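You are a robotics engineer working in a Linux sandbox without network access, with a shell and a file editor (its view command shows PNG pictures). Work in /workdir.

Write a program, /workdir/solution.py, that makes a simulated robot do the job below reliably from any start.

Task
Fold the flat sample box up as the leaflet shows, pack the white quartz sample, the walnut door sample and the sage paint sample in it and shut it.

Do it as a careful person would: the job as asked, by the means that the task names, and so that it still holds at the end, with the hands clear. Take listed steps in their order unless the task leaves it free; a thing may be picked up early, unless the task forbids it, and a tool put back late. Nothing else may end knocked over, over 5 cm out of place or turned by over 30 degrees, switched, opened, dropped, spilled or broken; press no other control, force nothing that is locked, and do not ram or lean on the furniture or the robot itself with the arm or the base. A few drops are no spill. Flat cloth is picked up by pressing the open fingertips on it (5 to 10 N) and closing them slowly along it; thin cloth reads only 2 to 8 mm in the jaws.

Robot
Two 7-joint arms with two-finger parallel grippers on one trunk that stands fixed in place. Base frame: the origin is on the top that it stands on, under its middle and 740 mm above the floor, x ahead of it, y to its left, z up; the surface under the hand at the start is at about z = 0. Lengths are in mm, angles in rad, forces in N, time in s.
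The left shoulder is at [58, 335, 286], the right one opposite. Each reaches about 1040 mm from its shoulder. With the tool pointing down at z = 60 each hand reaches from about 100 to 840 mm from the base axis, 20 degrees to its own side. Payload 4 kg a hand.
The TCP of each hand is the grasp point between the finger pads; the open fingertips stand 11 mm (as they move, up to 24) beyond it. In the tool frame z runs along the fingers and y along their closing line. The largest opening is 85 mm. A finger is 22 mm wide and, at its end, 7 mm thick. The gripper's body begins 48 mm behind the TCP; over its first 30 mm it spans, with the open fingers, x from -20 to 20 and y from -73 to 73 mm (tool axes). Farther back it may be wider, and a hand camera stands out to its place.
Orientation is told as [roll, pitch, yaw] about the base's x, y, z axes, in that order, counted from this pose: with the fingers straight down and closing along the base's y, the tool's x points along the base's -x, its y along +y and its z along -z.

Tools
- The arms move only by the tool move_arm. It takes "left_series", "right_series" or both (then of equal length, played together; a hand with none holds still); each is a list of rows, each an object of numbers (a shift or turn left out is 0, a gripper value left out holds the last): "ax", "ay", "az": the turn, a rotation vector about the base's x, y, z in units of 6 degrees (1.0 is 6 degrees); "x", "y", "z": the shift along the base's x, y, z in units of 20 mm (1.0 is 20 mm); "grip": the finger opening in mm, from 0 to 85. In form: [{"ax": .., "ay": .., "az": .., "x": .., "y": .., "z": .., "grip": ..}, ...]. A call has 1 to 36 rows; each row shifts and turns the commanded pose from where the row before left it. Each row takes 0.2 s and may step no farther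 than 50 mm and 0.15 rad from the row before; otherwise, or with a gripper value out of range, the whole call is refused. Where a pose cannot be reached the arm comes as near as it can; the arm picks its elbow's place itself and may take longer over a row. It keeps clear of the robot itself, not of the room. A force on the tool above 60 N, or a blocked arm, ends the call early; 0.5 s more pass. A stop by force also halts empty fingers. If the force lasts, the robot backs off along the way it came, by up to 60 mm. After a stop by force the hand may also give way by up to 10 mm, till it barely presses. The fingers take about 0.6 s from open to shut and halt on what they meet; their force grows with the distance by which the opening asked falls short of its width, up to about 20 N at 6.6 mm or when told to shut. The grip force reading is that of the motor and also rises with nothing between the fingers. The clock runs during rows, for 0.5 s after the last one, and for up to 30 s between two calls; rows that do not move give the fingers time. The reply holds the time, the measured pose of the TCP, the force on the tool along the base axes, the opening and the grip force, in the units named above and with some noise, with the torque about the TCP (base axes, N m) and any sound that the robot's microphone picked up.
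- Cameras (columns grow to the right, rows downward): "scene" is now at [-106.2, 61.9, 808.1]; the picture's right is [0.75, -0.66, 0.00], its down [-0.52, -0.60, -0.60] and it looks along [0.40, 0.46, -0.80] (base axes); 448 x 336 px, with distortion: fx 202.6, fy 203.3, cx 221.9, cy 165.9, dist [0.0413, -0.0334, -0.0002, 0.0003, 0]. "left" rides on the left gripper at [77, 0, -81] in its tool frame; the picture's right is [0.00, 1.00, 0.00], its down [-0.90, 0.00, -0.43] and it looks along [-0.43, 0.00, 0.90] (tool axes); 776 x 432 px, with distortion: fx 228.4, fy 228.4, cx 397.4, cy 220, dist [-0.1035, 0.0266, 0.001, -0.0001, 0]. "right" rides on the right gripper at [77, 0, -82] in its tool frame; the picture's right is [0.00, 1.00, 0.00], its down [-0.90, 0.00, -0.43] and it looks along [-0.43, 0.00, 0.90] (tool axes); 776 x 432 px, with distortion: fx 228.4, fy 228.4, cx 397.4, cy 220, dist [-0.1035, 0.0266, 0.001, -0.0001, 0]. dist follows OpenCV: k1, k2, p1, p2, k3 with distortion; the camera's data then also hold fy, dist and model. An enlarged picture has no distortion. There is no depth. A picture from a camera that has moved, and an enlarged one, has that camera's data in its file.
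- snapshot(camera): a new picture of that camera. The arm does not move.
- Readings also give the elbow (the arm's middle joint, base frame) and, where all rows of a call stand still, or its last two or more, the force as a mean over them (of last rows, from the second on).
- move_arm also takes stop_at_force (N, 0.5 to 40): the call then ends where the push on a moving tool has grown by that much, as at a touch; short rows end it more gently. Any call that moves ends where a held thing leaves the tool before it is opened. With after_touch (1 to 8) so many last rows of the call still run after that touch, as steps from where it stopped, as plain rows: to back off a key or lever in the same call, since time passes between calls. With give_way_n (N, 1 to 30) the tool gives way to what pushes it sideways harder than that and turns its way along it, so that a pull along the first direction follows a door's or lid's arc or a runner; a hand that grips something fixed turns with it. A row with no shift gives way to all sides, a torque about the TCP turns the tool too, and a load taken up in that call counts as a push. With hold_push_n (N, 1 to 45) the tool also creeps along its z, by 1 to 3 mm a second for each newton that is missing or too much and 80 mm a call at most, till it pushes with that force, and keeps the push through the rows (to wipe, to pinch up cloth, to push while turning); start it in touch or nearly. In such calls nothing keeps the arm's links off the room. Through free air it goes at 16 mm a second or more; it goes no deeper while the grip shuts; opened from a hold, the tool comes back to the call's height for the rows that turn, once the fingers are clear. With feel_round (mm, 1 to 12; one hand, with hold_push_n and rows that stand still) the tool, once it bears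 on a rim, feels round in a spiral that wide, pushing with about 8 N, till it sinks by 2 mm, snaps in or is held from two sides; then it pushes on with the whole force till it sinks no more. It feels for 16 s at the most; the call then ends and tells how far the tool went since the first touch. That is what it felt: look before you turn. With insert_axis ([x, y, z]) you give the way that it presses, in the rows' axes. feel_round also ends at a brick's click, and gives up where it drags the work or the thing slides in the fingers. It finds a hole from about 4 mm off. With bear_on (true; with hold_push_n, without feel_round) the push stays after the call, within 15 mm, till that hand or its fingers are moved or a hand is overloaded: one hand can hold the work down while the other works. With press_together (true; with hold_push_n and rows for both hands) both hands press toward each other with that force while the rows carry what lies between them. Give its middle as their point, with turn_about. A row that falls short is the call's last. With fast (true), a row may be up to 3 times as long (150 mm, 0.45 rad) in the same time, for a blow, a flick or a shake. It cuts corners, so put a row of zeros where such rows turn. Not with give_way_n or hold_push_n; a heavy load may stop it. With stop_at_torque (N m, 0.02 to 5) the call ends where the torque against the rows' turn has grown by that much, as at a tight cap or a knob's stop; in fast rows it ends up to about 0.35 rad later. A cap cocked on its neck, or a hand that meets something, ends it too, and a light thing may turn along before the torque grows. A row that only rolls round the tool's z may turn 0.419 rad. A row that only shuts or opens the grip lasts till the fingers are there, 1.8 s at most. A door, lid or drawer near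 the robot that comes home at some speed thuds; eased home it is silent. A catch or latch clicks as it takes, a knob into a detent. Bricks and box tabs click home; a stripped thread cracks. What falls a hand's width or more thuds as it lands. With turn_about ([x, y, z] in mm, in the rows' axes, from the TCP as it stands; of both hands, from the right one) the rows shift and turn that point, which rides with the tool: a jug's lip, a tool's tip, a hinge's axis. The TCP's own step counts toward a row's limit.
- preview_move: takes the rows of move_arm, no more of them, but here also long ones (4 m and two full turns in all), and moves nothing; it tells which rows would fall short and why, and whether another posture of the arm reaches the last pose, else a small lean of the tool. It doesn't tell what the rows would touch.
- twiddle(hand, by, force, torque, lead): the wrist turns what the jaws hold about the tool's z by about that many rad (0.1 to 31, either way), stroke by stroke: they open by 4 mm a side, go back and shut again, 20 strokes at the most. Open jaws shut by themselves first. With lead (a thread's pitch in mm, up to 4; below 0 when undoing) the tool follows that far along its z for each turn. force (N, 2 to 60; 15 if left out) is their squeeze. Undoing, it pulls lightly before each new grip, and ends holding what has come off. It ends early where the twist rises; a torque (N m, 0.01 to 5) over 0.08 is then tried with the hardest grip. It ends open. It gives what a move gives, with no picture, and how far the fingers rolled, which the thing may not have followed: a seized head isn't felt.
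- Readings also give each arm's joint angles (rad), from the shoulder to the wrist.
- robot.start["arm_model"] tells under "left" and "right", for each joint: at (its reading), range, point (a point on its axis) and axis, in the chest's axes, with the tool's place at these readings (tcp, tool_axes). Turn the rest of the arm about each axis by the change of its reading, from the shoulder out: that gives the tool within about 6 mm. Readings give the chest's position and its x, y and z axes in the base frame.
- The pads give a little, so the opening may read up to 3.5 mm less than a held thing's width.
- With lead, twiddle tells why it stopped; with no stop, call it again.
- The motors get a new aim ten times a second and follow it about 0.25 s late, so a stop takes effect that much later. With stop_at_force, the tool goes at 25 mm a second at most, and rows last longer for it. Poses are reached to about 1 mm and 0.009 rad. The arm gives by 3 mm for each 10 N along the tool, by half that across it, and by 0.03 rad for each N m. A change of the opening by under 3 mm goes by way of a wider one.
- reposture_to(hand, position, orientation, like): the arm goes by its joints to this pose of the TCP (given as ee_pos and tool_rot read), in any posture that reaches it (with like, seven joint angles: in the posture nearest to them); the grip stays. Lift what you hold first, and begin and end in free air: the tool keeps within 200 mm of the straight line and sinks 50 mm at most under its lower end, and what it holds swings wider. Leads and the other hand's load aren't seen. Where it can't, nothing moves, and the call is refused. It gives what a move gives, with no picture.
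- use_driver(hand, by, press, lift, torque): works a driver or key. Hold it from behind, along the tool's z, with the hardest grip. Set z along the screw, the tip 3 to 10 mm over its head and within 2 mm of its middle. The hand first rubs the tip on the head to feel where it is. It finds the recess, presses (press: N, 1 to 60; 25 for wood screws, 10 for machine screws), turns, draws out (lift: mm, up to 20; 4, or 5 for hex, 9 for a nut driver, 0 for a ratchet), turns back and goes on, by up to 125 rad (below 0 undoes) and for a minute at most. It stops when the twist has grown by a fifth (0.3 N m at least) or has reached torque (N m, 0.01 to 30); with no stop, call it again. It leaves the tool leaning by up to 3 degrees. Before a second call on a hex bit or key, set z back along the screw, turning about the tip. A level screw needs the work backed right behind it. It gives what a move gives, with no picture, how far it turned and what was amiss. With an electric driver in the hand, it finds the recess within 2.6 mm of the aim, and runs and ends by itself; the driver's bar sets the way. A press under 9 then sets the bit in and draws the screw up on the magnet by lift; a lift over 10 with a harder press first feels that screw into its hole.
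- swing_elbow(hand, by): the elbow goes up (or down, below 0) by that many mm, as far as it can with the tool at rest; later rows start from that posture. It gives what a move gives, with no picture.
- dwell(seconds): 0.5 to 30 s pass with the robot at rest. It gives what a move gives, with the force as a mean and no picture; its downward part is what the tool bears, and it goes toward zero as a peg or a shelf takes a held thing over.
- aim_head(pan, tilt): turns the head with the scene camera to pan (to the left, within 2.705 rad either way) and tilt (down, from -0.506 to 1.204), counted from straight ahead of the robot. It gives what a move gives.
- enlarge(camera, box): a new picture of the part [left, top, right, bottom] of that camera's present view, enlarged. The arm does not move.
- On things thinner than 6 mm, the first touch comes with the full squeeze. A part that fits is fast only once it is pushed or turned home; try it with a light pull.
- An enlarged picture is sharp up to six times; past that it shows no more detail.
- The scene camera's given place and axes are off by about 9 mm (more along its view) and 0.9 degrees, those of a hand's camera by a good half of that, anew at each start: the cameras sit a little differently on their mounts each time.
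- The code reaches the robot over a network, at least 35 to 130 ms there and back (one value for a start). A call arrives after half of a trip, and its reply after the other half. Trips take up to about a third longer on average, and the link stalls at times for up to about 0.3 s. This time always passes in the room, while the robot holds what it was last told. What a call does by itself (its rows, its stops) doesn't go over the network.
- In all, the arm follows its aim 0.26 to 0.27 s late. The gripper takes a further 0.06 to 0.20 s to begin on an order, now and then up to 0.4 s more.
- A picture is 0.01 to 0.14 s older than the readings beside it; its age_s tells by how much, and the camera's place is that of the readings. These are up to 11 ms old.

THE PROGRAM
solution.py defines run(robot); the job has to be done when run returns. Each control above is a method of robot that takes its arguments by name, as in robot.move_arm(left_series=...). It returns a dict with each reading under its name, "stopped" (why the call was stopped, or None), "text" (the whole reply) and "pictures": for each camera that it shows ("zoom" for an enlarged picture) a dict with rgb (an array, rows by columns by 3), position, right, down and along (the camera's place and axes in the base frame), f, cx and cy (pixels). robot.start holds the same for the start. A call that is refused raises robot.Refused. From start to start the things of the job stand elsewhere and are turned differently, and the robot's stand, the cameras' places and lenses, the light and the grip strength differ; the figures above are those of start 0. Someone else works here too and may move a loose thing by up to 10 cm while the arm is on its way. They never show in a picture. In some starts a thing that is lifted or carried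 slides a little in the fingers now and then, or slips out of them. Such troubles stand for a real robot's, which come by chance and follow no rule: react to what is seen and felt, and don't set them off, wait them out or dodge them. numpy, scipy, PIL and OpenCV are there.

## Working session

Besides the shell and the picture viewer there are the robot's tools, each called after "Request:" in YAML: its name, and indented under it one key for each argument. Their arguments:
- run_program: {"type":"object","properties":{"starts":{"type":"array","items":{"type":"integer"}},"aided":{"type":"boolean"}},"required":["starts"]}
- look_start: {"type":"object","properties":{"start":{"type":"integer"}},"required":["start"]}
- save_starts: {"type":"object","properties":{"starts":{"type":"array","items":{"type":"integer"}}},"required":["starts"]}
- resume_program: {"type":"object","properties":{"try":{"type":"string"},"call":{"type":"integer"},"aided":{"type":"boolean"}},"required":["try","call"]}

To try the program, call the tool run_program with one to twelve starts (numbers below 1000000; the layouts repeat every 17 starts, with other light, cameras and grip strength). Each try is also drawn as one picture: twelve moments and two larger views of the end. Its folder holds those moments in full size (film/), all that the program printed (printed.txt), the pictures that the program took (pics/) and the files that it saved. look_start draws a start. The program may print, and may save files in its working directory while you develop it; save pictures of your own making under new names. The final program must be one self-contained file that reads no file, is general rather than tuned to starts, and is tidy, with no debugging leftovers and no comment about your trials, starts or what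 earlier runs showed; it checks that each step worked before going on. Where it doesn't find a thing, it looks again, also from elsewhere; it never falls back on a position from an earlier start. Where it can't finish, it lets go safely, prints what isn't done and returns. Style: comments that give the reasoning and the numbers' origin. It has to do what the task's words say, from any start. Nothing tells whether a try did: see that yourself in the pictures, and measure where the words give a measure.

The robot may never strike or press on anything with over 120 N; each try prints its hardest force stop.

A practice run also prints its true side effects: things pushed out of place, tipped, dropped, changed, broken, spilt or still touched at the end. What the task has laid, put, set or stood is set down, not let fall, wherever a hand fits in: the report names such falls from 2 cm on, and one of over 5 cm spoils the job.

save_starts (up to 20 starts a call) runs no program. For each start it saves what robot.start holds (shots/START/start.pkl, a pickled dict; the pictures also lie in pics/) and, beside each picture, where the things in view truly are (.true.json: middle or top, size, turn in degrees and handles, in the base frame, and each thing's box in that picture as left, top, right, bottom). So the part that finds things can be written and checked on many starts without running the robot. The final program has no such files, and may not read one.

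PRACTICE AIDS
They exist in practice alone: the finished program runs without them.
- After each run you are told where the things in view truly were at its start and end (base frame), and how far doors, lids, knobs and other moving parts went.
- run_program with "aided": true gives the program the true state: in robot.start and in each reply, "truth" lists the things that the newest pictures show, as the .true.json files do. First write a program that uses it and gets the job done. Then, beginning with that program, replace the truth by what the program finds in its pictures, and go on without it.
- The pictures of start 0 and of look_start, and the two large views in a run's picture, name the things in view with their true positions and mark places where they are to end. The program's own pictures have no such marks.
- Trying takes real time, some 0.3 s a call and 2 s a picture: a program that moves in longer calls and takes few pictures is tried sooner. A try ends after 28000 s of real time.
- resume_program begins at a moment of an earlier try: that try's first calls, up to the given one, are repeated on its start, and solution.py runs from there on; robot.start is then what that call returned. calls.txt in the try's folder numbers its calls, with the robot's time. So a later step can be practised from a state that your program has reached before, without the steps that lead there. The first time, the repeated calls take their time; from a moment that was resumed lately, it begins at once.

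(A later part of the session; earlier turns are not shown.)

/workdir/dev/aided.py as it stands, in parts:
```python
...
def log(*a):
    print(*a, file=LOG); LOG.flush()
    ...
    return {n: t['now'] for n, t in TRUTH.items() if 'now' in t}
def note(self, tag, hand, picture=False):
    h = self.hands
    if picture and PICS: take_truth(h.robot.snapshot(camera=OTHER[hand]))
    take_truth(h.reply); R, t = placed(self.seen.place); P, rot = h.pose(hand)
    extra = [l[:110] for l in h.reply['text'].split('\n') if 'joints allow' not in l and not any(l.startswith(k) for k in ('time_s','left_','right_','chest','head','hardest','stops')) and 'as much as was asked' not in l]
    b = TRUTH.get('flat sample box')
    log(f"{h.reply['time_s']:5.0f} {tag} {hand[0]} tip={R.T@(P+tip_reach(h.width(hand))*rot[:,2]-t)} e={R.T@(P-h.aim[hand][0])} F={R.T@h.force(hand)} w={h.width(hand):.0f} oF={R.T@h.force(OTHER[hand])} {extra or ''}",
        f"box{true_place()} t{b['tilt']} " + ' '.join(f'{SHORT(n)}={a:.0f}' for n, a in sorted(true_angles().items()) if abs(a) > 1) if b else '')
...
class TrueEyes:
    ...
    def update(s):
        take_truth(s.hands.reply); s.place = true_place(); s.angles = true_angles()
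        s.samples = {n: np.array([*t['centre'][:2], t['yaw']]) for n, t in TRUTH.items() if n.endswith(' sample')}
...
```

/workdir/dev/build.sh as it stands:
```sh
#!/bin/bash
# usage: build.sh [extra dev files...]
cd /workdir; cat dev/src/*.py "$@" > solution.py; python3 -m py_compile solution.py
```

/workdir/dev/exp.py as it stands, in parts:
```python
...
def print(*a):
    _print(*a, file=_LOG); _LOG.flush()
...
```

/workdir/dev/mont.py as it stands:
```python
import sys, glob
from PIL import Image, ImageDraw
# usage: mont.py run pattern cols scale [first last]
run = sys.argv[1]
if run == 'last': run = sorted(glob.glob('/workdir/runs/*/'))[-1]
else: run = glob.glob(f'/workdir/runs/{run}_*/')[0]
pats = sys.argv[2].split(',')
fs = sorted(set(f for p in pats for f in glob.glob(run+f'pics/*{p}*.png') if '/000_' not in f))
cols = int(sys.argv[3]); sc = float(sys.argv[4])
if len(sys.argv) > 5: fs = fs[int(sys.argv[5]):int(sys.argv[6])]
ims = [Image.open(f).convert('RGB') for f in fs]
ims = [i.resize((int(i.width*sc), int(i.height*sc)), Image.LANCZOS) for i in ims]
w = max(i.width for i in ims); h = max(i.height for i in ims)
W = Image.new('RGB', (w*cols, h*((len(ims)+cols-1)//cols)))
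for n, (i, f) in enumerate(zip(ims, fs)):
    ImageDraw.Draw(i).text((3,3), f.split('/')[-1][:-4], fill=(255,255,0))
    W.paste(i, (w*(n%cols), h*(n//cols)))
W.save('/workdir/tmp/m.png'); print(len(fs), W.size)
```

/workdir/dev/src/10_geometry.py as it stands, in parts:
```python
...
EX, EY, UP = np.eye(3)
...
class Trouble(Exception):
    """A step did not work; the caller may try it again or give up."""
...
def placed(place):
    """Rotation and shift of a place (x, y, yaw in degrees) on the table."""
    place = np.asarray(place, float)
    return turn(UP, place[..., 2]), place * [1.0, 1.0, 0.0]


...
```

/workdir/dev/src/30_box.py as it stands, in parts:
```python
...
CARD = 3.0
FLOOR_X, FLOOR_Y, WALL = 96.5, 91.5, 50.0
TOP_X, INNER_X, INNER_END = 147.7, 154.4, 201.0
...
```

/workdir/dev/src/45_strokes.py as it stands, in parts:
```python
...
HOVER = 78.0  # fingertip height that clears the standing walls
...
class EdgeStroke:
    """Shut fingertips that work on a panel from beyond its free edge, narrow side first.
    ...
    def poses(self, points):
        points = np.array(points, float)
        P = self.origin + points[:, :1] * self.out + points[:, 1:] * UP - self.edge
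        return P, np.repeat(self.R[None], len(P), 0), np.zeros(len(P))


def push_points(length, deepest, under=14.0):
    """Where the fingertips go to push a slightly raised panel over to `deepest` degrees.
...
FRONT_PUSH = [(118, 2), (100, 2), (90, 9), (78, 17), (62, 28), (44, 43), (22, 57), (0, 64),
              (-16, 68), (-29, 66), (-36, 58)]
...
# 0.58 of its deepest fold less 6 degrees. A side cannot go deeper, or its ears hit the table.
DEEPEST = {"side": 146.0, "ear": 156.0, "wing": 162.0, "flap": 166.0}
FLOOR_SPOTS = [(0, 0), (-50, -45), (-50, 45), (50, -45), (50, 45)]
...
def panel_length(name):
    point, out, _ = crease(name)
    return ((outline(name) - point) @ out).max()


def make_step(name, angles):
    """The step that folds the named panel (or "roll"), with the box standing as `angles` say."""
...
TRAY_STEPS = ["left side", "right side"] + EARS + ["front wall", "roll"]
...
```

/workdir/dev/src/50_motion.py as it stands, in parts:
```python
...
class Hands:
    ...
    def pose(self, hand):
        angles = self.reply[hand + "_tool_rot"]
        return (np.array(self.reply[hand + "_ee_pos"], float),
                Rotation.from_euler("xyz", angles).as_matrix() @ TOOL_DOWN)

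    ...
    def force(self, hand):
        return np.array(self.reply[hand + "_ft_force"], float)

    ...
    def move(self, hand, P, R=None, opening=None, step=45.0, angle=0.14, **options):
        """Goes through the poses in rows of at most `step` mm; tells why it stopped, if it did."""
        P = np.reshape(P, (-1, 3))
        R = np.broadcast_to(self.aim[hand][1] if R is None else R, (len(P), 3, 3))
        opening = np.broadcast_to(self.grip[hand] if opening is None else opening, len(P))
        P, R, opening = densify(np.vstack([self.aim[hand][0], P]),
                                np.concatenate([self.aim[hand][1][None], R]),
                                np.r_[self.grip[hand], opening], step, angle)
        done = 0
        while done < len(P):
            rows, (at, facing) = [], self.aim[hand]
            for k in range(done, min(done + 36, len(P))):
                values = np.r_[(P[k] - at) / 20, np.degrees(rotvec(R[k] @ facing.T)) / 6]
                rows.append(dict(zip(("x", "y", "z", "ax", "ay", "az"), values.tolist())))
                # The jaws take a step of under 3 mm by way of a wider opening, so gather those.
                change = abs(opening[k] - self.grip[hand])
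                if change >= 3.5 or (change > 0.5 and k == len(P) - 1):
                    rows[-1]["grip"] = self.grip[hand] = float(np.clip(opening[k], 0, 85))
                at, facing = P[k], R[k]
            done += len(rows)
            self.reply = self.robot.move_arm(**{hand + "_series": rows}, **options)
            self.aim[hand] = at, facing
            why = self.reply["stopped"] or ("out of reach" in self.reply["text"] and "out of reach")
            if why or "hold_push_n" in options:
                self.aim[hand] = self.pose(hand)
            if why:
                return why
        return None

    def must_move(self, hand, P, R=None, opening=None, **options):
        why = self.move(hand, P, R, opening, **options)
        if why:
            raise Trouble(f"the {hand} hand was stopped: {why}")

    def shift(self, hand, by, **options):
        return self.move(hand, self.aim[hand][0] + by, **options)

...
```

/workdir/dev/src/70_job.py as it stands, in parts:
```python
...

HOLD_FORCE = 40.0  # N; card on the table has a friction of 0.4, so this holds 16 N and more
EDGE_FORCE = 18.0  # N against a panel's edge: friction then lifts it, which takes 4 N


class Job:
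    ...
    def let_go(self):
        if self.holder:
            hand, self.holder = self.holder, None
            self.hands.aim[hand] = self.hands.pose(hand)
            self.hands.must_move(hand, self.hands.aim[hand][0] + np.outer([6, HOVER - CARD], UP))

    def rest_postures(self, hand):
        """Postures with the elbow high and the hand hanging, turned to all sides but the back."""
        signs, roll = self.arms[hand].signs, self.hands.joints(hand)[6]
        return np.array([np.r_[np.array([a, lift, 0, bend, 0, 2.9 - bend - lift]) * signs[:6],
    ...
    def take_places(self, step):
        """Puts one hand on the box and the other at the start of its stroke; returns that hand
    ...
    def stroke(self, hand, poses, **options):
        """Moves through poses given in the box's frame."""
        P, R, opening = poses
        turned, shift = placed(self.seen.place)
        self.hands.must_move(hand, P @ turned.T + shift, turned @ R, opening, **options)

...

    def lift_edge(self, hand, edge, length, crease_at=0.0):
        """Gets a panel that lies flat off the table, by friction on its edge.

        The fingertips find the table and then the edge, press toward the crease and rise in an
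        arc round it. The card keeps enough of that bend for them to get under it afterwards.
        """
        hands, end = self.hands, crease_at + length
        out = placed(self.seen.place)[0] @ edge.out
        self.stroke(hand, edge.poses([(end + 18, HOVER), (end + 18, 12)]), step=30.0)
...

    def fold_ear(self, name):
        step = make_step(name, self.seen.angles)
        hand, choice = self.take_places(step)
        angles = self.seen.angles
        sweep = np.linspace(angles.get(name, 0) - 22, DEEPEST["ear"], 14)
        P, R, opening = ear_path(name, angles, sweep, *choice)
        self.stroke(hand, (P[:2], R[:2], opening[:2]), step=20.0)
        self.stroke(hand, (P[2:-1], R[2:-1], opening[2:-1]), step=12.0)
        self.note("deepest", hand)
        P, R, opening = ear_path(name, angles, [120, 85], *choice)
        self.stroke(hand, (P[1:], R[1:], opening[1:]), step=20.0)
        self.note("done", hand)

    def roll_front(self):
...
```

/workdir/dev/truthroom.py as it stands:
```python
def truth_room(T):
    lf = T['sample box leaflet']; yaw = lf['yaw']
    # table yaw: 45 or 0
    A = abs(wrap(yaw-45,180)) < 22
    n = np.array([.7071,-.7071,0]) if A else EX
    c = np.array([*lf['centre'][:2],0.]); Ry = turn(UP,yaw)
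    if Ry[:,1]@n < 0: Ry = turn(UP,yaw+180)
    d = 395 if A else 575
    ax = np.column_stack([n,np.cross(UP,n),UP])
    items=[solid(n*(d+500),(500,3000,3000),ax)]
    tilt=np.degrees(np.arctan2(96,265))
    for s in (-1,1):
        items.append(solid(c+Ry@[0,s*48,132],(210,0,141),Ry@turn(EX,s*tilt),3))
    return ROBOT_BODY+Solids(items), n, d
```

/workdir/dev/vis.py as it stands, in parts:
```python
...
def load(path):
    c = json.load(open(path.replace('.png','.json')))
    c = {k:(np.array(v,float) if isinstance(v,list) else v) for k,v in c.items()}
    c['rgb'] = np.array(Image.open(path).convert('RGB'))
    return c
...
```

```bash
cd /workdir && python3 - <<'EOF'
import re
s=open('dev/src/70_job.py').read()
a=s.index("    def lift_edge(");b=s.index("    def fold_ear(")
s=s[:a]+'''    def brace(self, way):
        """The holding hand leans this way, which adds its own friction to the table's."""
        hands, hand = self.hands, self.holder
        by = (hands.force(hand) * [1, 1, 0] + BRACE_FORCE * way) * GIVE
        hands.move(hand, [hands.aim[hand][0] + by] * 6, hold_push_n=HOLD_FORCE, bear_on=True,
                   insert_axis=[0, 0, -1])

    def lift_edge(self, hand, edge, length, crease_at=0.0):
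        """Gets a panel that lies flat off the table, by friction on its edge; True if it rose.

        The fingertips find the table and then the edge, press toward the crease and rise. The
        arm bends by a centimetre under that push, so each move is set by the force that it feels.
        """
        hands, end = self.hands, crease_at + length
        out = placed(self.seen.place)[0] @ edge.out
        self.stroke(hand, edge.poses([(end + 18, HOVER), (end + 18, 12)]), step=30.0)
        if not hands.shift(hand, -18 * UP, step=3.0, stop_at_force=3.0):
            raise Trouble("the fingertips did not find the table")
        if not hands.shift(hand, -0.7 * UP - 36 * out, step=3.0, stop_at_force=5.0):
            return False
        self.note("edge", hand)
        start, by = hands.pose(hand)[0], -11 * out - 0.7 * UP
        for _ in range(14):
            aim = hands.aim[hand][0]
            hands.must_move(hand, [aim + by / 2] + [aim + by] * 3)
            gone, push = hands.pose(hand)[0] - start, hands.force(hand) @ out
            self.note("lift", hand)
            if push < 2.0:
                return False
            if -gone @ out > 0.28 * length:  # past 45 degrees the edge slides up by itself
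                return True
            weak = push < EDGE_FORCE - 4 and gone[2] < 4
            rise = 0 if weak else np.clip(0.55 * length - gone[2], 0, 4.5 if gone[2] < 4 else 7)
            inward = rise * (gone[2] + rise / 2) / length + GIVE * (EDGE_FORCE - push)
            by = rise * UP - min(inward, 9) * out
        return False

    def fold_flat_panel(self, name):
        step = make_step(name, self.seen.angles)
        hand, choice = self.take_places(step)
        edge = EdgeStroke(name, *choice)
        if name == "front wall":
            lift, points = (INNER_END - TOP_X, TOP_X - FLOOR_X), FRONT_PUSH[4:]
        else:
            lift = (panel_length(name),)
            points = push_points(panel_length(name), DEEPEST[name.split()[-1]])[5:]
        out = placed(self.seen.place)[0] @ edge.out
        self.brace(out)
        for _ in range(4):
            if self.lift_edge(hand, edge, *lift):
                break
            self.hands.must_move(hand, self.hands.pose(hand)[0] + 25 * out + 10 * UP, step=15.0)
        else:
            raise Trouble("its edge slips off the fingertips")
        if name == "front wall" and DEV_STOP: return
        self.stroke(hand, edge.poses(points), step=7.0)
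        self.note("deepest", hand)
        x, z = points[-1]
        self.stroke(hand, edge.poses([(x + 12, z + 30), (x + 30, HOVER + 30)]), step=20.0)
        self.note("done", hand)

'''+s[b:]
s=s.replace('''HOLD_FORCE = 40.0  # N; card on the table has a friction of 0.4, so this holds 16 N and more
EDGE_FORCE = 18.0  # N against a panel's edge: friction then lifts it, which takes 4 N
''','''HOLD_FORCE = 43.0  # N; card has a friction of 0.4, so the table then holds 17 N
BRACE_FORCE = 8.0  # N that the holding hand adds by leaning against the push
EDGE_FORCE = 21.0  # N against a panel's edge: friction then lifts it, which takes 5 N
GIVE = 0.6  # mm by which the fingertips give sideways for each newton
DEV_STOP = False
''')
open('dev/src/70_job.py','w').write(s)
s=open('dev/src/45_strokes.py').read()
s=s.replace('"side": 146.0','"side": 160.0')
open('dev/src/45_strokes.py','w').write(s)
s=open('dev/aided.py').read()
s=s.replace("'joints allow' not in l","'allow a turn' not in l")
open('dev/aided.py','w').write(s)
EOF
grep -n "allow" dev/aided.py | cut -c1-80
cat > dev/run1.py <<'EOF'
Eyes = TrueEyes
DEV_STOP = True
def run(robot):
    job = Job(robot)
    for name in TRAY_STEPS[:-1]:
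        log('==', name)
        try:
            if name.endswith('ear'): job.fold_ear(name)
            elif name == 'roll': job.roll_front()
            else: job.fold_flat_panel(name)
        except Trouble as t:
            log('TROUBLE', t); job.note('trouble', 'left'); job.note('trouble', 'right'); break
        job.seen.update()
    robot.snapshot(camera='right')
EOF
cat > dev/log.sh <<'EOF'
#!/bin/bash
# usage: log.sh [width] [run number]
n=${2:-$(ls /workdir/runs | tail -1 | cut -d_ -f1)}
for d in /workdir/runs/${n}_*/; do echo "## $d"; cut -c1-${1:-220} $d/log.txt; tail -20 $d/printed.txt; done
EOF
dev/build.sh dev/truthroom.py dev/aided.py dev/run1.py
```

```text
20:    extra = [l[:110] for l in h.reply['text'].split('\n') if 'allow a turn' n
```

Request:
run_program:
  starts: [9,4]
  aided: true

```text
start 9: the program ran to its end; ended at 131 s after 67 calls; force stops 1, the hardest at 60 N; side effects: sample box is still touched; sample box left back ear is still touched; picture: runs/020_start9/film.png
truly, at the start (base frame, mm): flat sample box middle [312.0, 362.0, 2.0], turned 108.0 degrees; white quartz sample middle [632.0, 616.0, 10.0], turned -45.0 degrees; flat sample box inside top [310.0, 361.0, 3.0], turned 108.0 degrees; walnut door sample middle [423.0, 663.0, 10.0], turned 16.0 degrees; sage paint sample middle [600.0, 354.0, 10.0], turned -135.0 degrees; sample box leaflet middle [364.0, 30.0, 133.0], turned -142.0 degrees; flat sample box right front ear middle [392.0, 511.0, 2.0], turned to -0.0 degrees (shut 90.0, open 0.0); flat sample box wall top middle [456.0, 408.0, 2.0], turned to -0.0 degrees (shut 90.0, open 0.0); flat sample box front wall middle [428.0, 399.0, 2.0], turned to -0.0 degrees (shut 90.0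, open 0.0); flat sample box inner wall middle [483.0, 417.0, 2.0], turned to 0.0 degrees (shut 90.0, open 0.0); flat sample box right side middle [276.0, 473.0, 2.0], turned to 0.0 degrees (shut 90.0, open 0.0); flat sample box left front ear middle [465.0, 288.0, 2.0], turned to -0.0 degrees (shut 90.0, open 0.0); flat sample box left side middle [348.0, 250.0, 2.0], turned to 0.0 degrees (shut 90.0, open 0.0); flat sample box left back ear middle [233.0, 213.0, 2.0], turned to 0.0 degrees (shut 90.0, open 0.0); flat sample box right back ear middle [160.0, 435.0, 2.0], turned to 0.0 degrees (shut 90.0, open 0.0); flat sample box back wall middle [196.0, 324.0, 2.0], turned to -0.0 degrees (shut 90.0, open 0.0)
truly, at the end (base frame, mm): flat sample box middle [325.0, 377.0, 2.0], turned 100.0 degrees; white quartz sample middle [632.0, 616.0, 10.0], turned -45.0 degrees; flat sample box inside top [324.0, 376.0, 3.0], turned 100.0 degrees; walnut door sample middle [423.0, 663.0, 10.0], turned 16.0 degrees; sage paint sample middle [600.0, 354.0, 10.0], turned -135.0 degrees; flat sample box left back ear middle [222.0, 268.0, 28.0], turned to 13.2 degrees (shut 90.0, open 0.0); flat sample box right side middle [307.0, 475.0, 26.0], turned to 70.4 degrees (shut 90.0, open 0.0); flat sample box front wall middle [446.0, 399.0, 2.0], turned to 0.0 degrees (shut 90.0, open 0.0); flat sample box right front ear middle [428.0, 498.0, 25.0], turned to -2.1 degrees (shut 90.0, open 0.0); flat sample box left lid wing middle [106.0, 228.0, 2.0], turned to 0.1 degrees (shut 90.0, open 0.0); flat sample box back wall middle [205.0, 355.0, 2.0], turned to 0.0 degrees (shut 90.0, open 0.0); flat sample box left front ear middle [435.0, 329.0, 31.0], turned to 77.3 degrees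 (shut 90.0, open 0.0); flat sample box wall top middle [474.0, 404.0, 2.0], turned to 0.1 degrees (shut 90.0, open 0.0); flat sample box left side middle [342.0, 283.0, 27.0], turned to 81.8 degrees (shut 90.0, open 0.0); flat sample box inner wall middle [502.0, 409.0, 2.0], turned to 0.1 degrees (shut 90.0, open 0.0); flat sample box lid middle [90.0, 334.0, 2.0], turned to -0.0 degrees (shut 90.0, open 0.0)
truly, parts that move: flat sample box right front ear turns from 90 (shut) to 0 (open) degrees: -0 at the start, -12.7 to -0 on the way, -2.1 at the end; flat sample box wall top turns from 90 (shut) to 0 (open) degrees: -0 at the start, -0 to 0.1 on the way, 0.1 at the end; flat sample box front wall turns from 90 (shut) to 0 (open) degrees: -0 at the start, -0 to 0.2 on the way, 0 at the end; flat sample box inner wall turns from 90 (shut) to 0 (open) degrees: 0 at the start, 0 to 0.1 on the way, 0.1 at the end; flat sample box right side turns from 90 (shut) to 0 (open) degrees: 0 at the start, 0 to 141.7 on the way, 70.4 at the end; flat sample box left front ear turns from 90 (shut) to 0 (open) degrees: -0 at the start, -16.3 to 152.9 on the way, 77.3 at the end; flat sample box left side turns from 90 (shut) to 0 (open) degrees: 0 at the start, 0 to 143.1 on the way, 81.8 at the end; flat sample box left back ear turns from 90 (shut) to 0 (open) degrees: 0 at the start, -16.3 to 13.4 on the way, 13.2 at the end

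start 4: the program ran to its end; ended at 158 s after 84 calls; force stops 1, the hardest at 60 N; side effects: sample box is still touched; sample box left back ear is still touched; picture: runs/020_start4/film.png
truly, at the start (base frame, mm): flat sample box middle [317.0, 380.0, 2.0], turned 113.0 degrees; white quartz sample middle [366.0, 665.0, 10.0], turned 52.0 degrees; flat sample box inside top [316.0, 379.0, 3.0], turned 113.0 degrees; walnut door sample middle [523.0, 580.0, 10.0], turned 104.0 degrees; sage paint sample middle [668.0, 421.0, 10.0], turned 148.0 degrees; sample box leaflet middle [493.0, 70.0, 133.0], turned -131.0 degrees; flat sample box right front ear middle [383.0, 536.0, 2.0], turned to -0.0 degrees (shut 90.0, open 0.0); flat sample box front wall middle [430.0, 428.0, 2.0], turned to -0.0 degrees (shut 90.0, open 0.0); flat sample box wall top middle [456.0, 440.0, 2.0], turned to -0.0 degrees (shut 90.0, open 0.0); flat sample box right side middle [271.0, 487.0, 2.0], turned to 0.0 degrees (shut 90.0, open 0.0); flat sample box inner wall middle [482.0, 451.0, 2.0], turned to 0.0 degrees (shut 90.0, open 0.0); flat sample box left back ear middle [252.0, 224.0, 2.0], turned to 0.0 degrees (shut 90.0, open 0.0); flat sample box left side middle [364.0, 272.0, 2.0], turned to 0.0 degrees (shut 90.0, open 0.0); flat sample box left front ear middle [476.0, 321.0, 2.0], turned to -0.0 degrees (shut 90.0, open 0.0); flat sample box right back ear middle [159.0, 439.0, 2.0], turned to 0.0 degrees (shut 90.0, open 0.0); flat sample box back wall middle [205.0, 331.0, 2.0], turned to -0.0 degrees (shut 90.0, open 0.0)
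truly, at the end (base frame, mm): flat sample box middle [336.0, 410.0, 2.0], turned 110.0 degrees; white quartz sample middle [366.0, 665.0, 10.0], turned 52.0 degrees; flat sample box inside top [334.0, 410.0, 3.0], turned 110.0 degrees; walnut door sample middle [524.0, 581.0, 10.0], turned 106.0 degrees; sage paint sample middle [668.0, 421.0, 10.0], turned 148.0 degrees; flat sample box left back ear middle [252.0, 287.0, 29.0], turned to 20.6 degrees (shut 90.0, open 0.0); flat sample box right side middle [302.0, 505.0, 26.0], turned to 70.4 degrees (shut 90.0, open 0.0); flat sample box front wall middle [451.0, 451.0, 2.0], turned to 0.0 degrees (shut 90.0, open 0.0); flat sample box left lid wing middle [143.0, 228.0, 2.0], turned to 0.0 degrees (shut 90.0, open 0.0); flat sample box right front ear middle [417.0, 547.0, 25.0], turned to -3.1 degrees (shut 90.0, open 0.0); flat sample box left front ear middle [452.0, 377.0, 34.0], turned to 80.1 degrees (shut 90.0, open 0.0); flat sample box back wall middle [220.0, 369.0, 2.0], turned to 0.3 degrees (shut 90.0, open 0.0); flat sample box wall top middle [478.0, 461.0, 2.0], turned to 0.1 degrees (shut 90.0, open 0.0); flat sample box left side middle [368.0, 318.0, 26.0], turned to 74.5 degrees (shut 90.0, open 0.0); flat sample box lid middle [110.0, 330.0, 2.0], turned to -0.4 degrees (shut 90.0, open 0.0); flat sample box inner wall middle [505.0, 470.0, 2.0], turned to -0.0 degrees (shut 90.0, open 0.0)
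truly, parts that move: flat sample box right front ear turns from 90 (shut) to 0 (open) degrees: -0 at the start, -13.8 to -0 on the way, -3.1 at the end; flat sample box front wall turns from 90 (shut) to 0 (open) degrees: -0 at the start, -0 to 0.1 on the way, 0 at the end; flat sample box wall top turns from 90 (shut) to 0 (open) degrees: -0 at the start, -0 to 0.1 on the way, 0.1 at the end; flat sample box right side turns from 90 (shut) to 0 (open) degrees: 0 at the start, 0 to 142.2 on the way, 70.4 at the end; flat sample box inner wall turns from 90 (shut) to 0 (open) degrees: 0 at the start, 0 to 0 on the way, -0 at the end; flat sample box left back ear turns from 90 (shut) to 0 (open) degrees: 0 at the start, -16.3 to 20.6 on the way, 20.6 at the end; flat sample box left side turns from 90 (shut) to 0 (open) degrees: 0 at the start, 0 to 143.3 on the way, 74.5 at the end; flat sample box left front ear turns from 90 (shut) to 0 (open) degrees: -0 at the start, -16.3 to 157.8 on the way, 80.1 at the end
```

```bash
cd /workdir && dev/log.sh 190
```

```text
## /workdir/runs/020_start4/
== left side
   36 edge r tip=[ -50.6 -154.4   -0.1] e=[0. 0. 0.] F=[-0.5 -1.6  2.1] w=0 oF=[-1.4 12.5 43.1]  box[318. 379.  23.] t0 
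   37 lift r tip=[ -50.8 -154.5   -0. ] e=[ -0.1 -10.6   0.8] F=[ -5.1 -17.6   9.3] w=0 oF=[-1.8 11.9 43.3]  box[318. 379.  23.] t0 
   38 lift r tip=[ -50.9 -154.5    0.1] e=[ -0.1 -12.8  -3.6] F=[ -3.2 -17.5   3.2] w=0 oF=[-1.7 11.9 43.9]  box[318. 379.  23.] t0 
   40 lift r tip=[ -50.7 -154.3    2.4] e=[  0.1 -14.7  -5.8] F=[ -2.4 -18.7   0. ] w=0 oF=[-3.2 12.5 42.4]  box[318. 380.  23.] t0 ls=2
   41 lift r tip=[ -51.  -153.6    6. ] e=[ -0.2 -15.6  -6.7] F=[ -3.8 -19.4  -0.3] w=0 oF=[-1.4 12.3 44.1]  box[318. 380.  23.] t0 ls=6
   43 lift r tip=[ -51.3 -152.    12.3] e=[ -0.5 -16.4  -7.4] F=[ -5.3 -21.9  -0.6] w=0 oF=[-1.3 12.7 42.8]  box[317. 380.  23.] t0 ls=14
   44 lift r tip=[ -51.4 -148.7   22.2] e=[ -0.5 -14.9  -4.5] F=[ -6.5 -20.4   3. ] w=0 oF=[-2.  13.4 42.4]  box[317. 380.  23.] t0 ls=25
   46 lift r tip=[ -51.3 -143.2   31.2] e=[ -0.6 -12.5  -0.7] F=[ -6.6 -20.2   8.7] w=0 oF=[-1.7 12.6 43.2]  box[317. 380.  23.] t0 ls=38
   47 lift r tip=[ -51.5 -142.7   31.9] e=[ -0.8 -12.5  -0. ] F=[ -7.3 -20.5   8.6] w=0 oF=[-1.6 14.1 43.3]  box[318. 380.  23.] t0 ls=38
   48 lift r tip=[ -51.4 -141.8   32.9] e=[ -0.6 -12.    1. ] F=[ -6.6 -18.9   9. ] w=0 oF=[-2.  12.8 43. ]  box[318. 380.  23.] t0 ls=40
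   50 lift r tip=[ -51.4 -141.1   33.8] e=[ -0.6 -12.5   1.9] F=[ -8.5 -21.8  11.5] w=0 oF=[-0.6 12.6 42.7]  box[318. 380.  23.] t0 ls=41
   51 lift r tip=[ -51.3 -141.    33.8] e=[ -0.6 -11.9   1.9] F=[ -8.4 -21.   12.4] w=0 oF=[-2.3 13.2 42.7]  box[318. 380.  23.] t0 ls=41
   52 lift r tip=[ -51.4 -140.8   33.8] e=[ -0.7 -11.8   1.9] F=[ -7.6 -20.4  12.1] w=0 oF=[-0.7 13.  42.7]  box[318. 380.  23.] t0 ls=41
   56 deepest r tip=[-49.8 -75.9  22.5] e=[ 0.1 -6.6  7.3] F=[ -7.  -15.6  15.2] w=0 oF=[-0.8 13.3 42.1]  box[318. 380.  23.] t0 lbe=-16 lfe=-16 ls=143
   58 done r tip=[-49.5 -99.7 107.5] e=[ 0.3 -0.7 -0.5] F=[0.6 0.3 0.2] w=0 oF=[-0.4 10.6 43. ]  box[318. 380.  23.] t0 lbe=-6 lfe=-6 ls=72
== right side
   91 edge l tip=[ 50.5 167.4   0.4] e=[0. 0. 0.] F=[0.5 0.2 1.6] w=0 oF=[-3.3 -7.1 42.9]  box[319. 384.  23.] t0 lbe=-6 lfe=-6 ls=72
   93 lift l tip=[ 49.6 156.1  -0. ] e=[-0.9 -0.3  0.3] F=[-0.4  0.8  2.3] w=0 oF=[-3.3 -6.5 43.4]  box[319. 384.  23.] t0 lbe=-6 lfe=-6 ls=72
   99 edge l tip=[ 49.5 164.1  -0.1] e=[0. 0. 0.] F=[-0.7 -1.3  1.9] w=0 oF=[-2.3 -7.5 43.2]  box[319. 385.  23.] t0 lbe=-6 lfe=-6 ls=72
  100 lift l tip=[ 50.1 154.5  -0.1] e=[0.5 1.2 0.7] F=[-0.9  2.5  4.5] w=0 oF=[-2.4 -7.  42.6]  box[319. 385.  23.] t0 lbe=-6 lfe=-6 ls=72
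  102 lift l tip=[ 51.4 152.7  -0. ] e=[1.8 8.1 0.8] F=[ 0.3 16.4  2.4] w=0 oF=[-3.3 -7.3 42.3]  box[320. 384.  23.] t0 lbe=-6 lfe=-6 ls=72
  103 lift l tip=[ 53.  151.8   0.3] e=[3.2 9.9 1.1] F=[ 1.8 17.4  1.6] w=0 oF=[-2.  -7.5 43.3]  box[321. 384.  22.] t0 lbe=-6 lfe=-6 ls=72
  104 lift l tip=[ 55.  149.6   4.6] e=[ 5.1 10.1  0.9] F=[ 4.8 18.7  0.1] w=0 oF=[-1.8 -8.5 43.7]  box[322. 383.  22.] t0 lbe=-6 lfe=-6 ls=72 rs=5
  108 deepest l tip=[50.2 72.8 22.3] e=[0.1 3.4 7.1] F=[-2.4  7.2 18.4] w=0 oF=[-2.7 -9.1 44.4]  box[323. 382.  21.] t0 lbe=-6 lfe=-6 ls=72 rbe=-13 rfe=-13 rs=142
  110 done l tip=[ 49.9  99.1 107.5] e=[-0.2 -0.3 -0.5] F=[-0.2 -0.1 -0.3] w=0 oF=[-2.6 -9.  45.2]  box[323. 382.  21.] t0 lbe=-6 lfe=-6 ls=72 rbe=-3 rfe=-3 rs=71
== left front ear
  138 deepest l tip=[ 63.9 -72.6  23.9] e=[-0.2  0.1 -1.1] F=[-0.8 -0.3  0.9] w=0 oF=[-8.2 -9.4 41. ]  box[322. 384.  21.] t0 lbe=-6 lfe=158 ls=66 rbe=-3 rfe=-3 rs=71
  140 done l tip=[110.5 -64.4  77.2] e=[-0.5  0.1 -0.8] F=[-0.7  0.3 -0.6] w=0 oF=[-7.9 -8.3 40.7]  box[322. 384.  21.] t0 lbe=-6 lfe=80 ls=66 rbe=-3 rfe=-3 rs=71
== left back ear
TROUBLE the right hand was stopped: stopped in row 12 (left hand): the force on the tool passed its limit at 60 N (the readings are from after the stop); the commanded pose is now the measur
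  158 trouble l tip=[58.  47.3  3.4] e=[7.1 2.9 1.1] F=[-0.1 -0.1  0.4] w=0 oF=[0.2 1.1 2. ] ['stopped in row 12 (left hand): the force on the tool passed its limit at 60 N (the readings are
  158 trouble r tip=[-123.3  -89.     0.4] e=[0. 0. 0.] F=[0.2 1.1 2. ] w=0 oF=[-0.1 -0.1  0.4] ['stopped in row 12 (left hand): the force on the tool passed its limit at 60 N (the readings 
## /workdir/runs/020_start9/
== left side
   31 edge r tip=[ -50.2 -154.1    0.8] e=[0. 0. 0.] F=[-0.4 -1.3  1.4] w=0 oF=[-0.4  7.3 42.1]  box[312. 361.  18.] t0 
   32 lift r tip=[ -50.2 -154.1    0.9] e=[  0.2 -10.7   0.8] F=[ -4.2 -17.5  10.5] w=0 oF=[ 0.3  7.  42.5]  box[312. 361.  18.] t0 
   34 lift r tip=[ -50.1 -153.9    0.9] e=[  0.3 -12.6  -3.7] F=[ -2.9 -17.7   4.2] w=0 oF=[ 1.2  7.5 41.8]  box[312. 361.  18.] t0 
   35 lift r tip=[ -50.7 -153.5    2.8] e=[ -0.2 -14.3  -6.3] F=[ -2.8 -18.    0.6] w=0 oF=[ 0.2  8.1 42.1]  box[312. 362.  18.] t0 ls=2
   37 lift r tip=[ -51.3 -152.3    5.9] e=[ -0.8 -15.3  -7.6] F=[ -3.8 -18.3  -0.9] w=0 oF=[-0.1  8.2 43.2]  box[312. 362.  18.] t0 ls=6
   38 lift r tip=[ -51.7 -150.5   12.4] e=[ -1.1 -16.2  -8.1] F=[ -6.3 -21.5  -0.5] w=0 oF=[ 0.3  9.6 43.4]  box[311. 363.  17.] t0 ls=13
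   40 lift r tip=[ -51.8 -147.2   21.7] e=[ -1.2 -14.8  -5.8] F=[ -6.1 -20.8   3.4] w=0 oF=[ 1.1  8.9 41.9]  box[311. 363.  17.] t0 ls=24
   41 lift r tip=[ -51.8 -141.4   31.8] e=[ -1.2 -12.4  -2.2] F=[ -7.7 -19.1   9.3] w=0 oF=[ 0.7  9.7 42.6]  box[311. 363.  17.] t0 ls=37
   43 lift r tip=[ -51.7 -140.3   32.6] e=[ -1.2 -12.5  -1.4] F=[ -8.3 -20.4  10.4] w=0 oF=[ 0.3  9.  42.6]  box[311. 363.  17.] t0 ls=39
   46 deepest r tip=[-49.5 -75.7  21.8] e=[ 0.6 -6.4  5.1] F=[ -6.3 -14.2  13.6] w=0 oF=[ 1.   9.3 41.4]  box[311. 363.  17.] t0 lbe=-15 lfe=-15 ls=143
   48 done r tip=[-49.5 -99.4 107.3] e=[ 0.5 -0.3 -2.1] F=[-0.3  0.9 -0.3] w=0 oF=[ 1.5  9.5 42.7]  box[311. 363.  17.] t0 lbe=-5 lfe=-5 ls=72
== right side
   74 edge l tip=[ 50.  158.9  -0.3] e=[0. 0. 0.] F=[ 0.1 -0.9  1.7] w=0 oF=[-2.1 -7.4 42.2]  box[313. 366.  17.] t0 lbe=-5 lfe=-5 ls=72
   75 lift l tip=[ 50.7 154.1  -0. ] e=[0.5 5.9 1. ] F=[-0.6 12.2  0.5] w=0 oF=[-1.9 -7.2 42.1]  box[313. 366.  17.] t0 lbe=-5 lfe=-5 ls=72
   77 lift l tip=[ 53.5 152.1   0.2] e=[3.2 9.  1.2] F=[ 2.4 16.2  0.8] w=0 oF=[-0.9 -7.5 43.4]  box[314. 365.  16.] t0 lbe=-5 lfe=-5 ls=72
   78 lift l tip=[ 55.3 150.4   1. ] e=[ 4.9 10.1  2. ] F=[ 4.4 18.5 -0.6] w=0 oF=[-2.  -7.6 43.9]  box[315. 364.  16.] t0 lbe=-5 lfe=-5 ls=72
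   80 lift l tip=[ 55.9 149.3   4.4] e=[ 5.5 10.8  0.9] F=[ 5.2 19.2  0.6] w=0 oF=[-1.8 -9.1 44. ]  box[315. 363.  16.] t0 lbe=-5 lfe=-5 ls=72 rs=5
   81 lift l tip=[ 56.6 146.9  12.2] e=[ 6.1 10.7  1.7] F=[ 5.3 19.8  0.4] w=0 oF=[ -2.6 -10.7  44.9]  box[316. 362.  15.] t0 lbe=-5 lfe=-5 ls=72 rs=14
   83 lift l tip=[ 56.8 144.1  20.4] e=[ 6.3 10.7  2.9] F=[ 5.7 19.3  2. ] w=0 oF=[ -3.6 -10.4  44.8]  box[316. 362.  15.] t0 lbe=-5 lfe=-5 ls=72 rs=24
   87 deepest l tip=[50.6 72.9 22.2] e=[0.4 3.7 7. ] F=[-2.5  6.1 19.3] w=0 oF=[ -2.3 -10.9  44. ]  box[316. 362.  15.] t0 lbe=-5 lfe=-5 ls=72 rbe=-12 rfe=-12 rs=141
   89 done l tip=[ 49.5  99.7 108.1] e=[-0.6  0.4  0.1] F=[-0.2 -0.2  0.5] w=0 oF=[ -2.7 -10.5  44.8]  box[316. 362.  15.] t0 lbe=-5 lfe=-5 ls=72 rbe=-2 rfe=-2 rs=71
== left front ear
  108 deepest l tip=[ 62.8 -72.5  28.3] e=[-0.8  1.1  0.8] F=[0.9 0.2 0.7] w=0 oF=[-2.4 -8.8 43.8]  box[316. 363.  15.] t0 lbe=-5 lfe=153 ls=66 rbe=-2 rfe=-2 rs=71
  110 done l tip=[109.9 -63.6  78.4] e=[-0.3  0.8  0.5] F=[-0.4  0.  -0.7] w=0 oF=[-2.5 -7.8 42.8]  box[316. 363.  15.] t0 lbe=-5 lfe=78 ls=66 rbe=-2 rfe=-2 rs=71
== left back ear
TROUBLE the right hand was stopped: stopped in row 11 (left hand): the force on the tool passed its limit at 60 N (the readings are from after the stop); the commanded pose is now the measur
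  131 trouble l tip=[54.9 46.5  3.8] e=[4.  1.7 1.6] F=[-0.7 -0.1  0.8] w=0 oF=[ 0.3 -0.1  0.9] ['stopped in row 11 (left hand): the force on the tool passed its limit at 60 N (the readings 
  131 trouble r tip=[-131.4  -83.    -0. ] e=[0. 0. 0.] F=[ 0.3 -0.1  0.9] w=0 oF=[-0.7 -0.1  0.8] ['stopped in row 11 (left hand): the force on the tool passed its limit at 60 N (the readin
```

```bash
cd /workdir && tail -22 runs/020_start9/calls.txt; python3 - <<'EOF'
import json,glob
for f in sorted(glob.glob('runs/020_start9/pics/*.json')):
    d=json.load(open(f)); print(f[-14:], d['position'])
EOF
python3 dev/mont.py 020 right,left 2 1 2>&1 | tail -1
```

```text
46 88.6 s move_arm
47 91.8 s reposture_to
48 94.8 s reposture_to
49 97.7 s reposture_to
50 100.6 s reposture_to
51 102.0 s reposture_to
52 102.1 s snapshot
53 103.6 s move_arm
54 107.5 s move_arm
55 109.7 s move_arm
56 111.3 s move_arm
57 115.5 s reposture_to
58 119.3 s reposture_to
59 119.5 s snapshot
60 120.9 s move_arm
61 122.0 s move_arm
62 124.2 s move_arm
63 126.3 s move_arm
64 126.5 s snapshot
65 128.0 s move_arm
66 130.8 s move_arm
67 130.9 s snapshot
/000_left.json [350.7, 475.7, 409.3]
000_right.json [298.3, 19.4, 390.5]
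000_scene.json [-113.6, 60.6, 801.6]
/006_left.json [402.6, 369.7, 183.4]
013_right.json [273.0, 247.7, 182.5]
038_right.json [204.2, 283.8, 181.8]
/044_left.json [285.1, 620.5, 184.0]
/067_left.json [438.4, 218.5, 199.3]
/077_left.json [405.8, 365.2, 183.8]
083_right.json [190.7, 131.4, 151.1]
086_right.json [171.0, 180.9, 107.0]
8 (1552, 1728)
```

View /workdir/runs/020_start9/film.png

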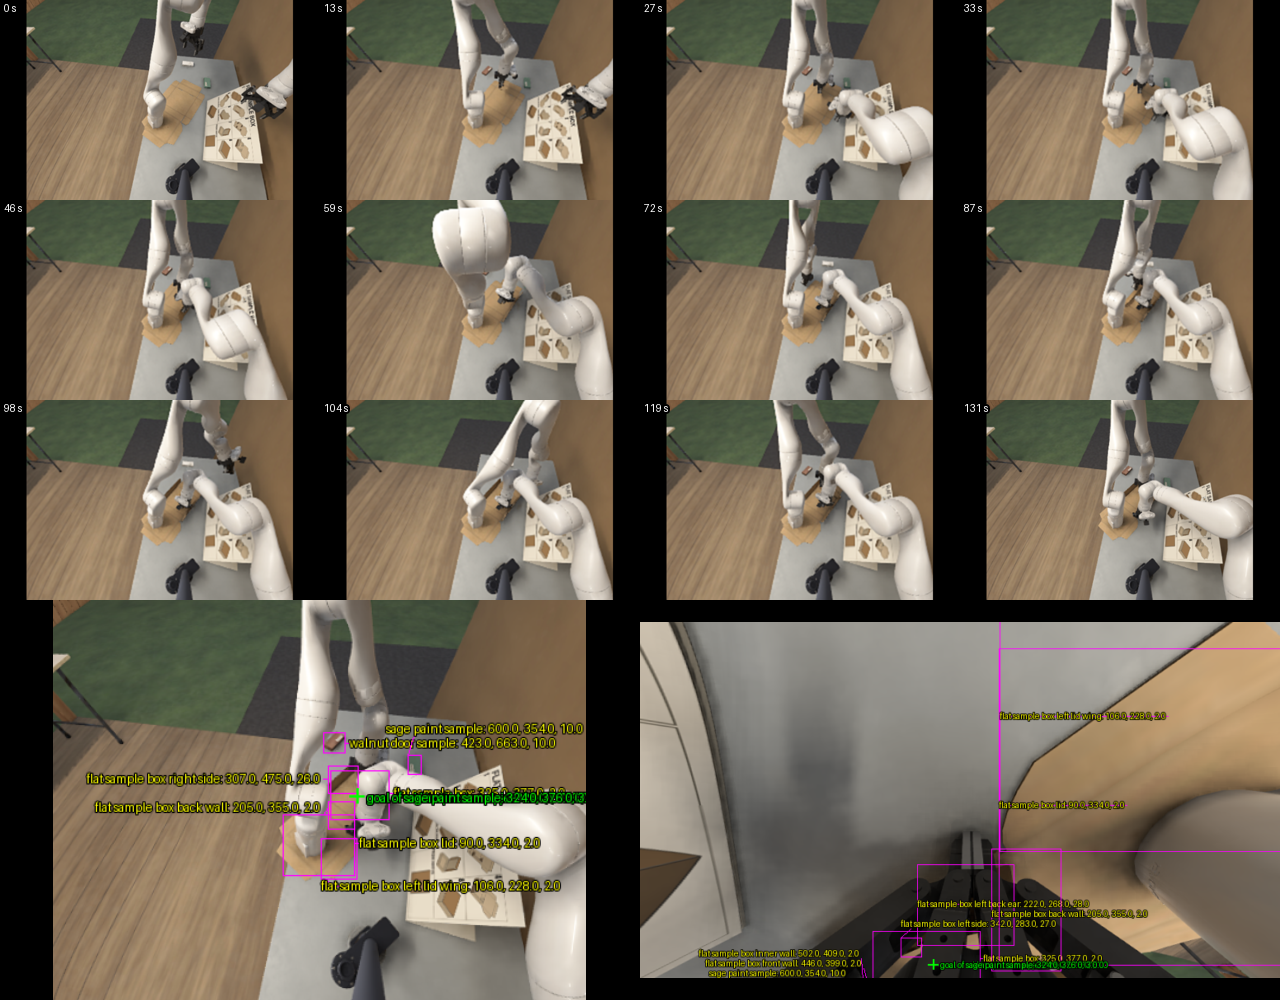

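```bash
cd /workdir && python3 - <<'EOF'
s=open('dev/src/50_motion.py').read()
s=s.replace('''            if why or "hold_push_n" in options:
                self.aim[hand] = self.pose(hand)
''','''            # A stop or a kept push shifts the robot's aim; in free air it is where the hand is.
            astray = (np.linalg.norm(self.force(hand)) < 3
                      and np.linalg.norm(self.pose(hand)[0] - at) > 3)
            if why or astray or "hold_push_n" in options:
                self.aim[hand] = self.pose(hand)
''')
open('dev/src/50_motion.py','w').write(s)
s=open('dev/src/70_job.py').read()
s=s.replace('''            self.hands.aim[hand] = self.hands.pose(hand)
            self.hands.must_move(hand, self.hands.aim[hand][0] + np.outer([6, HOVER - CARD], UP))
''','''            self.hands.aim[hand] = self.hands.pose(hand)
            at = self.hands.aim[hand][0]
            self.hands.must_move(hand, at + np.outer([6, 55], UP))
            self.note("let go", hand)
            self.hands.must_move(hand, at + HOVER * UP)
''')
a=s.index("        if not hands.shift(hand, -0.7 * UP - 36");b=s.index("            if -gone @ out > 0.28")
s=s[:a]+'''        hands.move(hand, hands.pose(hand)[0] - 7 * out, step=7.0)
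        if not hands.shift(hand, -30 * out, step=3.0, stop_at_force=6.0):
            return False
        self.note("edge", hand)
        start, by = hands.pose(hand)[0], -11 * out - 0.7 * UP
        for _ in range(14):
            aim = hands.aim[hand][0]
            hands.must_move(hand, [aim + by / 2] + [aim + by] * 3)
            gone, push = hands.pose(hand)[0] - start, hands.force(hand) @ out
            self.note("lift", hand)
            if gone[2] < 2 and push < EDGE_FORCE / 2:
                start = hands.pose(hand)[0]  # it was the table's friction, not yet the edge
            elif push < 2.0:
                return False
'''+s[b:]
s=s.replace('''            if -gone @ out > 0.28 * length:  # past 45 degrees the edge slides up by itself
''','''            elif gone[2] > 0.55 * length or -gone @ out > 0.4 * length:  # 35 degrees and more
''')
s=s.replace("np.clip(0.55 * length - gone[2], 0, 4.5 if gone[2] < 4 else 7)","4.5 if gone[2] < 4 else 7")
open('dev/src/70_job.py','w').write(s)
s=open('dev/aided.py').read()
s=s.replace("def note(self, tag, hand, picture=False):\n","QUIET = set()\ndef note(self, tag, hand, picture=False):\n    if tag in QUIET: return\n")
open('dev/aided.py','w').write(s)
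EOF
sed -i 's/^DEV_STOP = True/DEV_STOP = True; QUIET = {"lift"}/' dev/run1.py; dev/build.sh dev/truthroom.py dev/aided.py dev/run1.py
```

```text
(no output)
```

Request:
run_program:
  starts: [9]
  aided: true

```text
start 9: the program ran to its end; ended at 194 s after 105 calls; force stops 0; side effects: sample box is still touched; sample box inner is still touched; picture: runs/021_start9/film.png
truly, at the start (base frame, mm): flat sample box middle [312.0, 362.0, 2.0], turned 108.0 degrees; white quartz sample middle [632.0, 616.0, 10.0], turned -45.0 degrees; flat sample box inside top [310.0, 361.0, 3.0], turned 108.0 degrees; walnut door sample middle [423.0, 663.0, 10.0], turned 16.0 degrees; sage paint sample middle [600.0, 354.0, 10.0], turned -135.0 degrees; sample box leaflet middle [364.0, 30.0, 133.0], turned -142.0 degrees; flat sample box right front ear middle [392.0, 511.0, 2.0], turned to -0.0 degrees (shut 90.0, open 0.0); flat sample box wall top middle [456.0, 408.0, 2.0], turned to -0.0 degrees (shut 90.0, open 0.0); flat sample box front wall middle [428.0, 399.0, 2.0], turned to -0.0 degrees (shut 90.0, open 0.0); flat sample box inner wall middle [483.0, 417.0, 2.0], turned to 0.0 degrees (shut 90.0, open 0.0); flat sample box right side middle [276.0, 473.0, 2.0], turned to 0.0 degrees (shut 90.0, open 0.0); flat sample box left front ear middle [465.0, 288.0, 2.0], turned to -0.0 degrees (shut 90.0, open 0.0); flat sample box left side middle [348.0, 250.0, 2.0], turned to 0.0 degrees (shut 90.0, open 0.0); flat sample box left back ear middle [233.0, 213.0, 2.0], turned to 0.0 degrees (shut 90.0, open 0.0); flat sample box right back ear middle [160.0, 435.0, 2.0], turned to 0.0 degrees (shut 90.0, open 0.0); flat sample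 box back wall middle [196.0, 324.0, 2.0], turned to -0.0 degrees (shut 90.0, open 0.0)
truly, at the end (base frame, mm): flat sample box middle [314.0, 366.0, 1.0], turned 105.0 degrees; white quartz sample middle [632.0, 616.0, 10.0], turned -45.0 degrees; walnut door sample middle [423.0, 663.0, 10.0], turned 16.0 degrees; sage paint sample middle [600.0, 354.0, 10.0], turned -135.0 degrees; flat sample box inner wall middle [479.0, 410.0, 22.0], turned to 38.1 degrees (shut 90.0, open 0.0); flat sample box left back ear middle [241.0, 264.0, 37.0], turned to 81.6 degrees (shut 90.0, open 0.0); flat sample box wall top middle [460.0, 405.0, 2.0], turned to 11.2 degrees (shut 90.0, open 0.0); flat sample box left side middle [341.0, 266.0, 24.0], turned to 61.7 degrees (shut 90.0, open 0.0); flat sample box back wall middle [196.0, 334.0, 2.0], turned to 0.3 degrees (shut 90.0, open 0.0); flat sample box front wall middle [433.0, 398.0, 1.0], turned to -0.2 degrees (shut 90.0, open 0.0); flat sample box left front ear middle [431.0, 316.0, 38.0], turned to 78.3 degrees (shut 90.0, open 0.0); flat sample box right front ear middle [388.0, 471.0, 39.0], turned to 79.6 degrees (shut 90.0, open 0.0); flat sample box right back ear middle [197.0, 420.0, 38.0], turned to 78.6 degrees (shut 90.0, open 0.0); flat sample box right side middle [287.0, 468.0, 23.0], turned to 55.1 degrees (shut 90.0, open 0.0); flat sample box lid middle [83.0, 303.0, 2.0], turned to -0.3 degrees (shut 90.0, open 0.0); flat sample box left lid wing middle [108.0, 199.0, 2.0], turned to 0.0 degrees (shut 90.0, open 0.0)
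truly, parts that move: flat sample box right front ear turns from 90 (shut) to 0 (open) degrees: -0 at the start, -13.4 to 156.7 on the way, 79.6 at the end; flat sample box wall top turns from 90 (shut) to 0 (open) degrees: -0 at the start, -0 to 14.6 on the way, 11.2 at the end; flat sample box front wall turns from 90 (shut) to 0 (open) degrees: -0 at the start, -0.2 to 0.8 on the way, -0.2 at the end; flat sample box inner wall turns from 90 (shut) to 0 (open) degrees: 0 at the start, 0 to 38.1 on the way, 38.1 at the end; flat sample box right side turns from 90 (shut) to 0 (open) degrees: 0 at the start, 0 to 142.2 on the way, 55.1 at the end; flat sample box left front ear turns from 90 (shut) to 0 (open) degrees: -0 at the start, -15.8 to 154 on the way, 78.3 at the end; flat sample box left side turns from 90 (shut) to 0 (open) degrees: 0 at the start, 0 to 143.1 on the way, 61.7 at the end; flat sample box left back ear turns from 90 (shut) to 0 (open) degrees: 0 at the start, -15.8 to 160.7 on the way, 81.6 at the end
```

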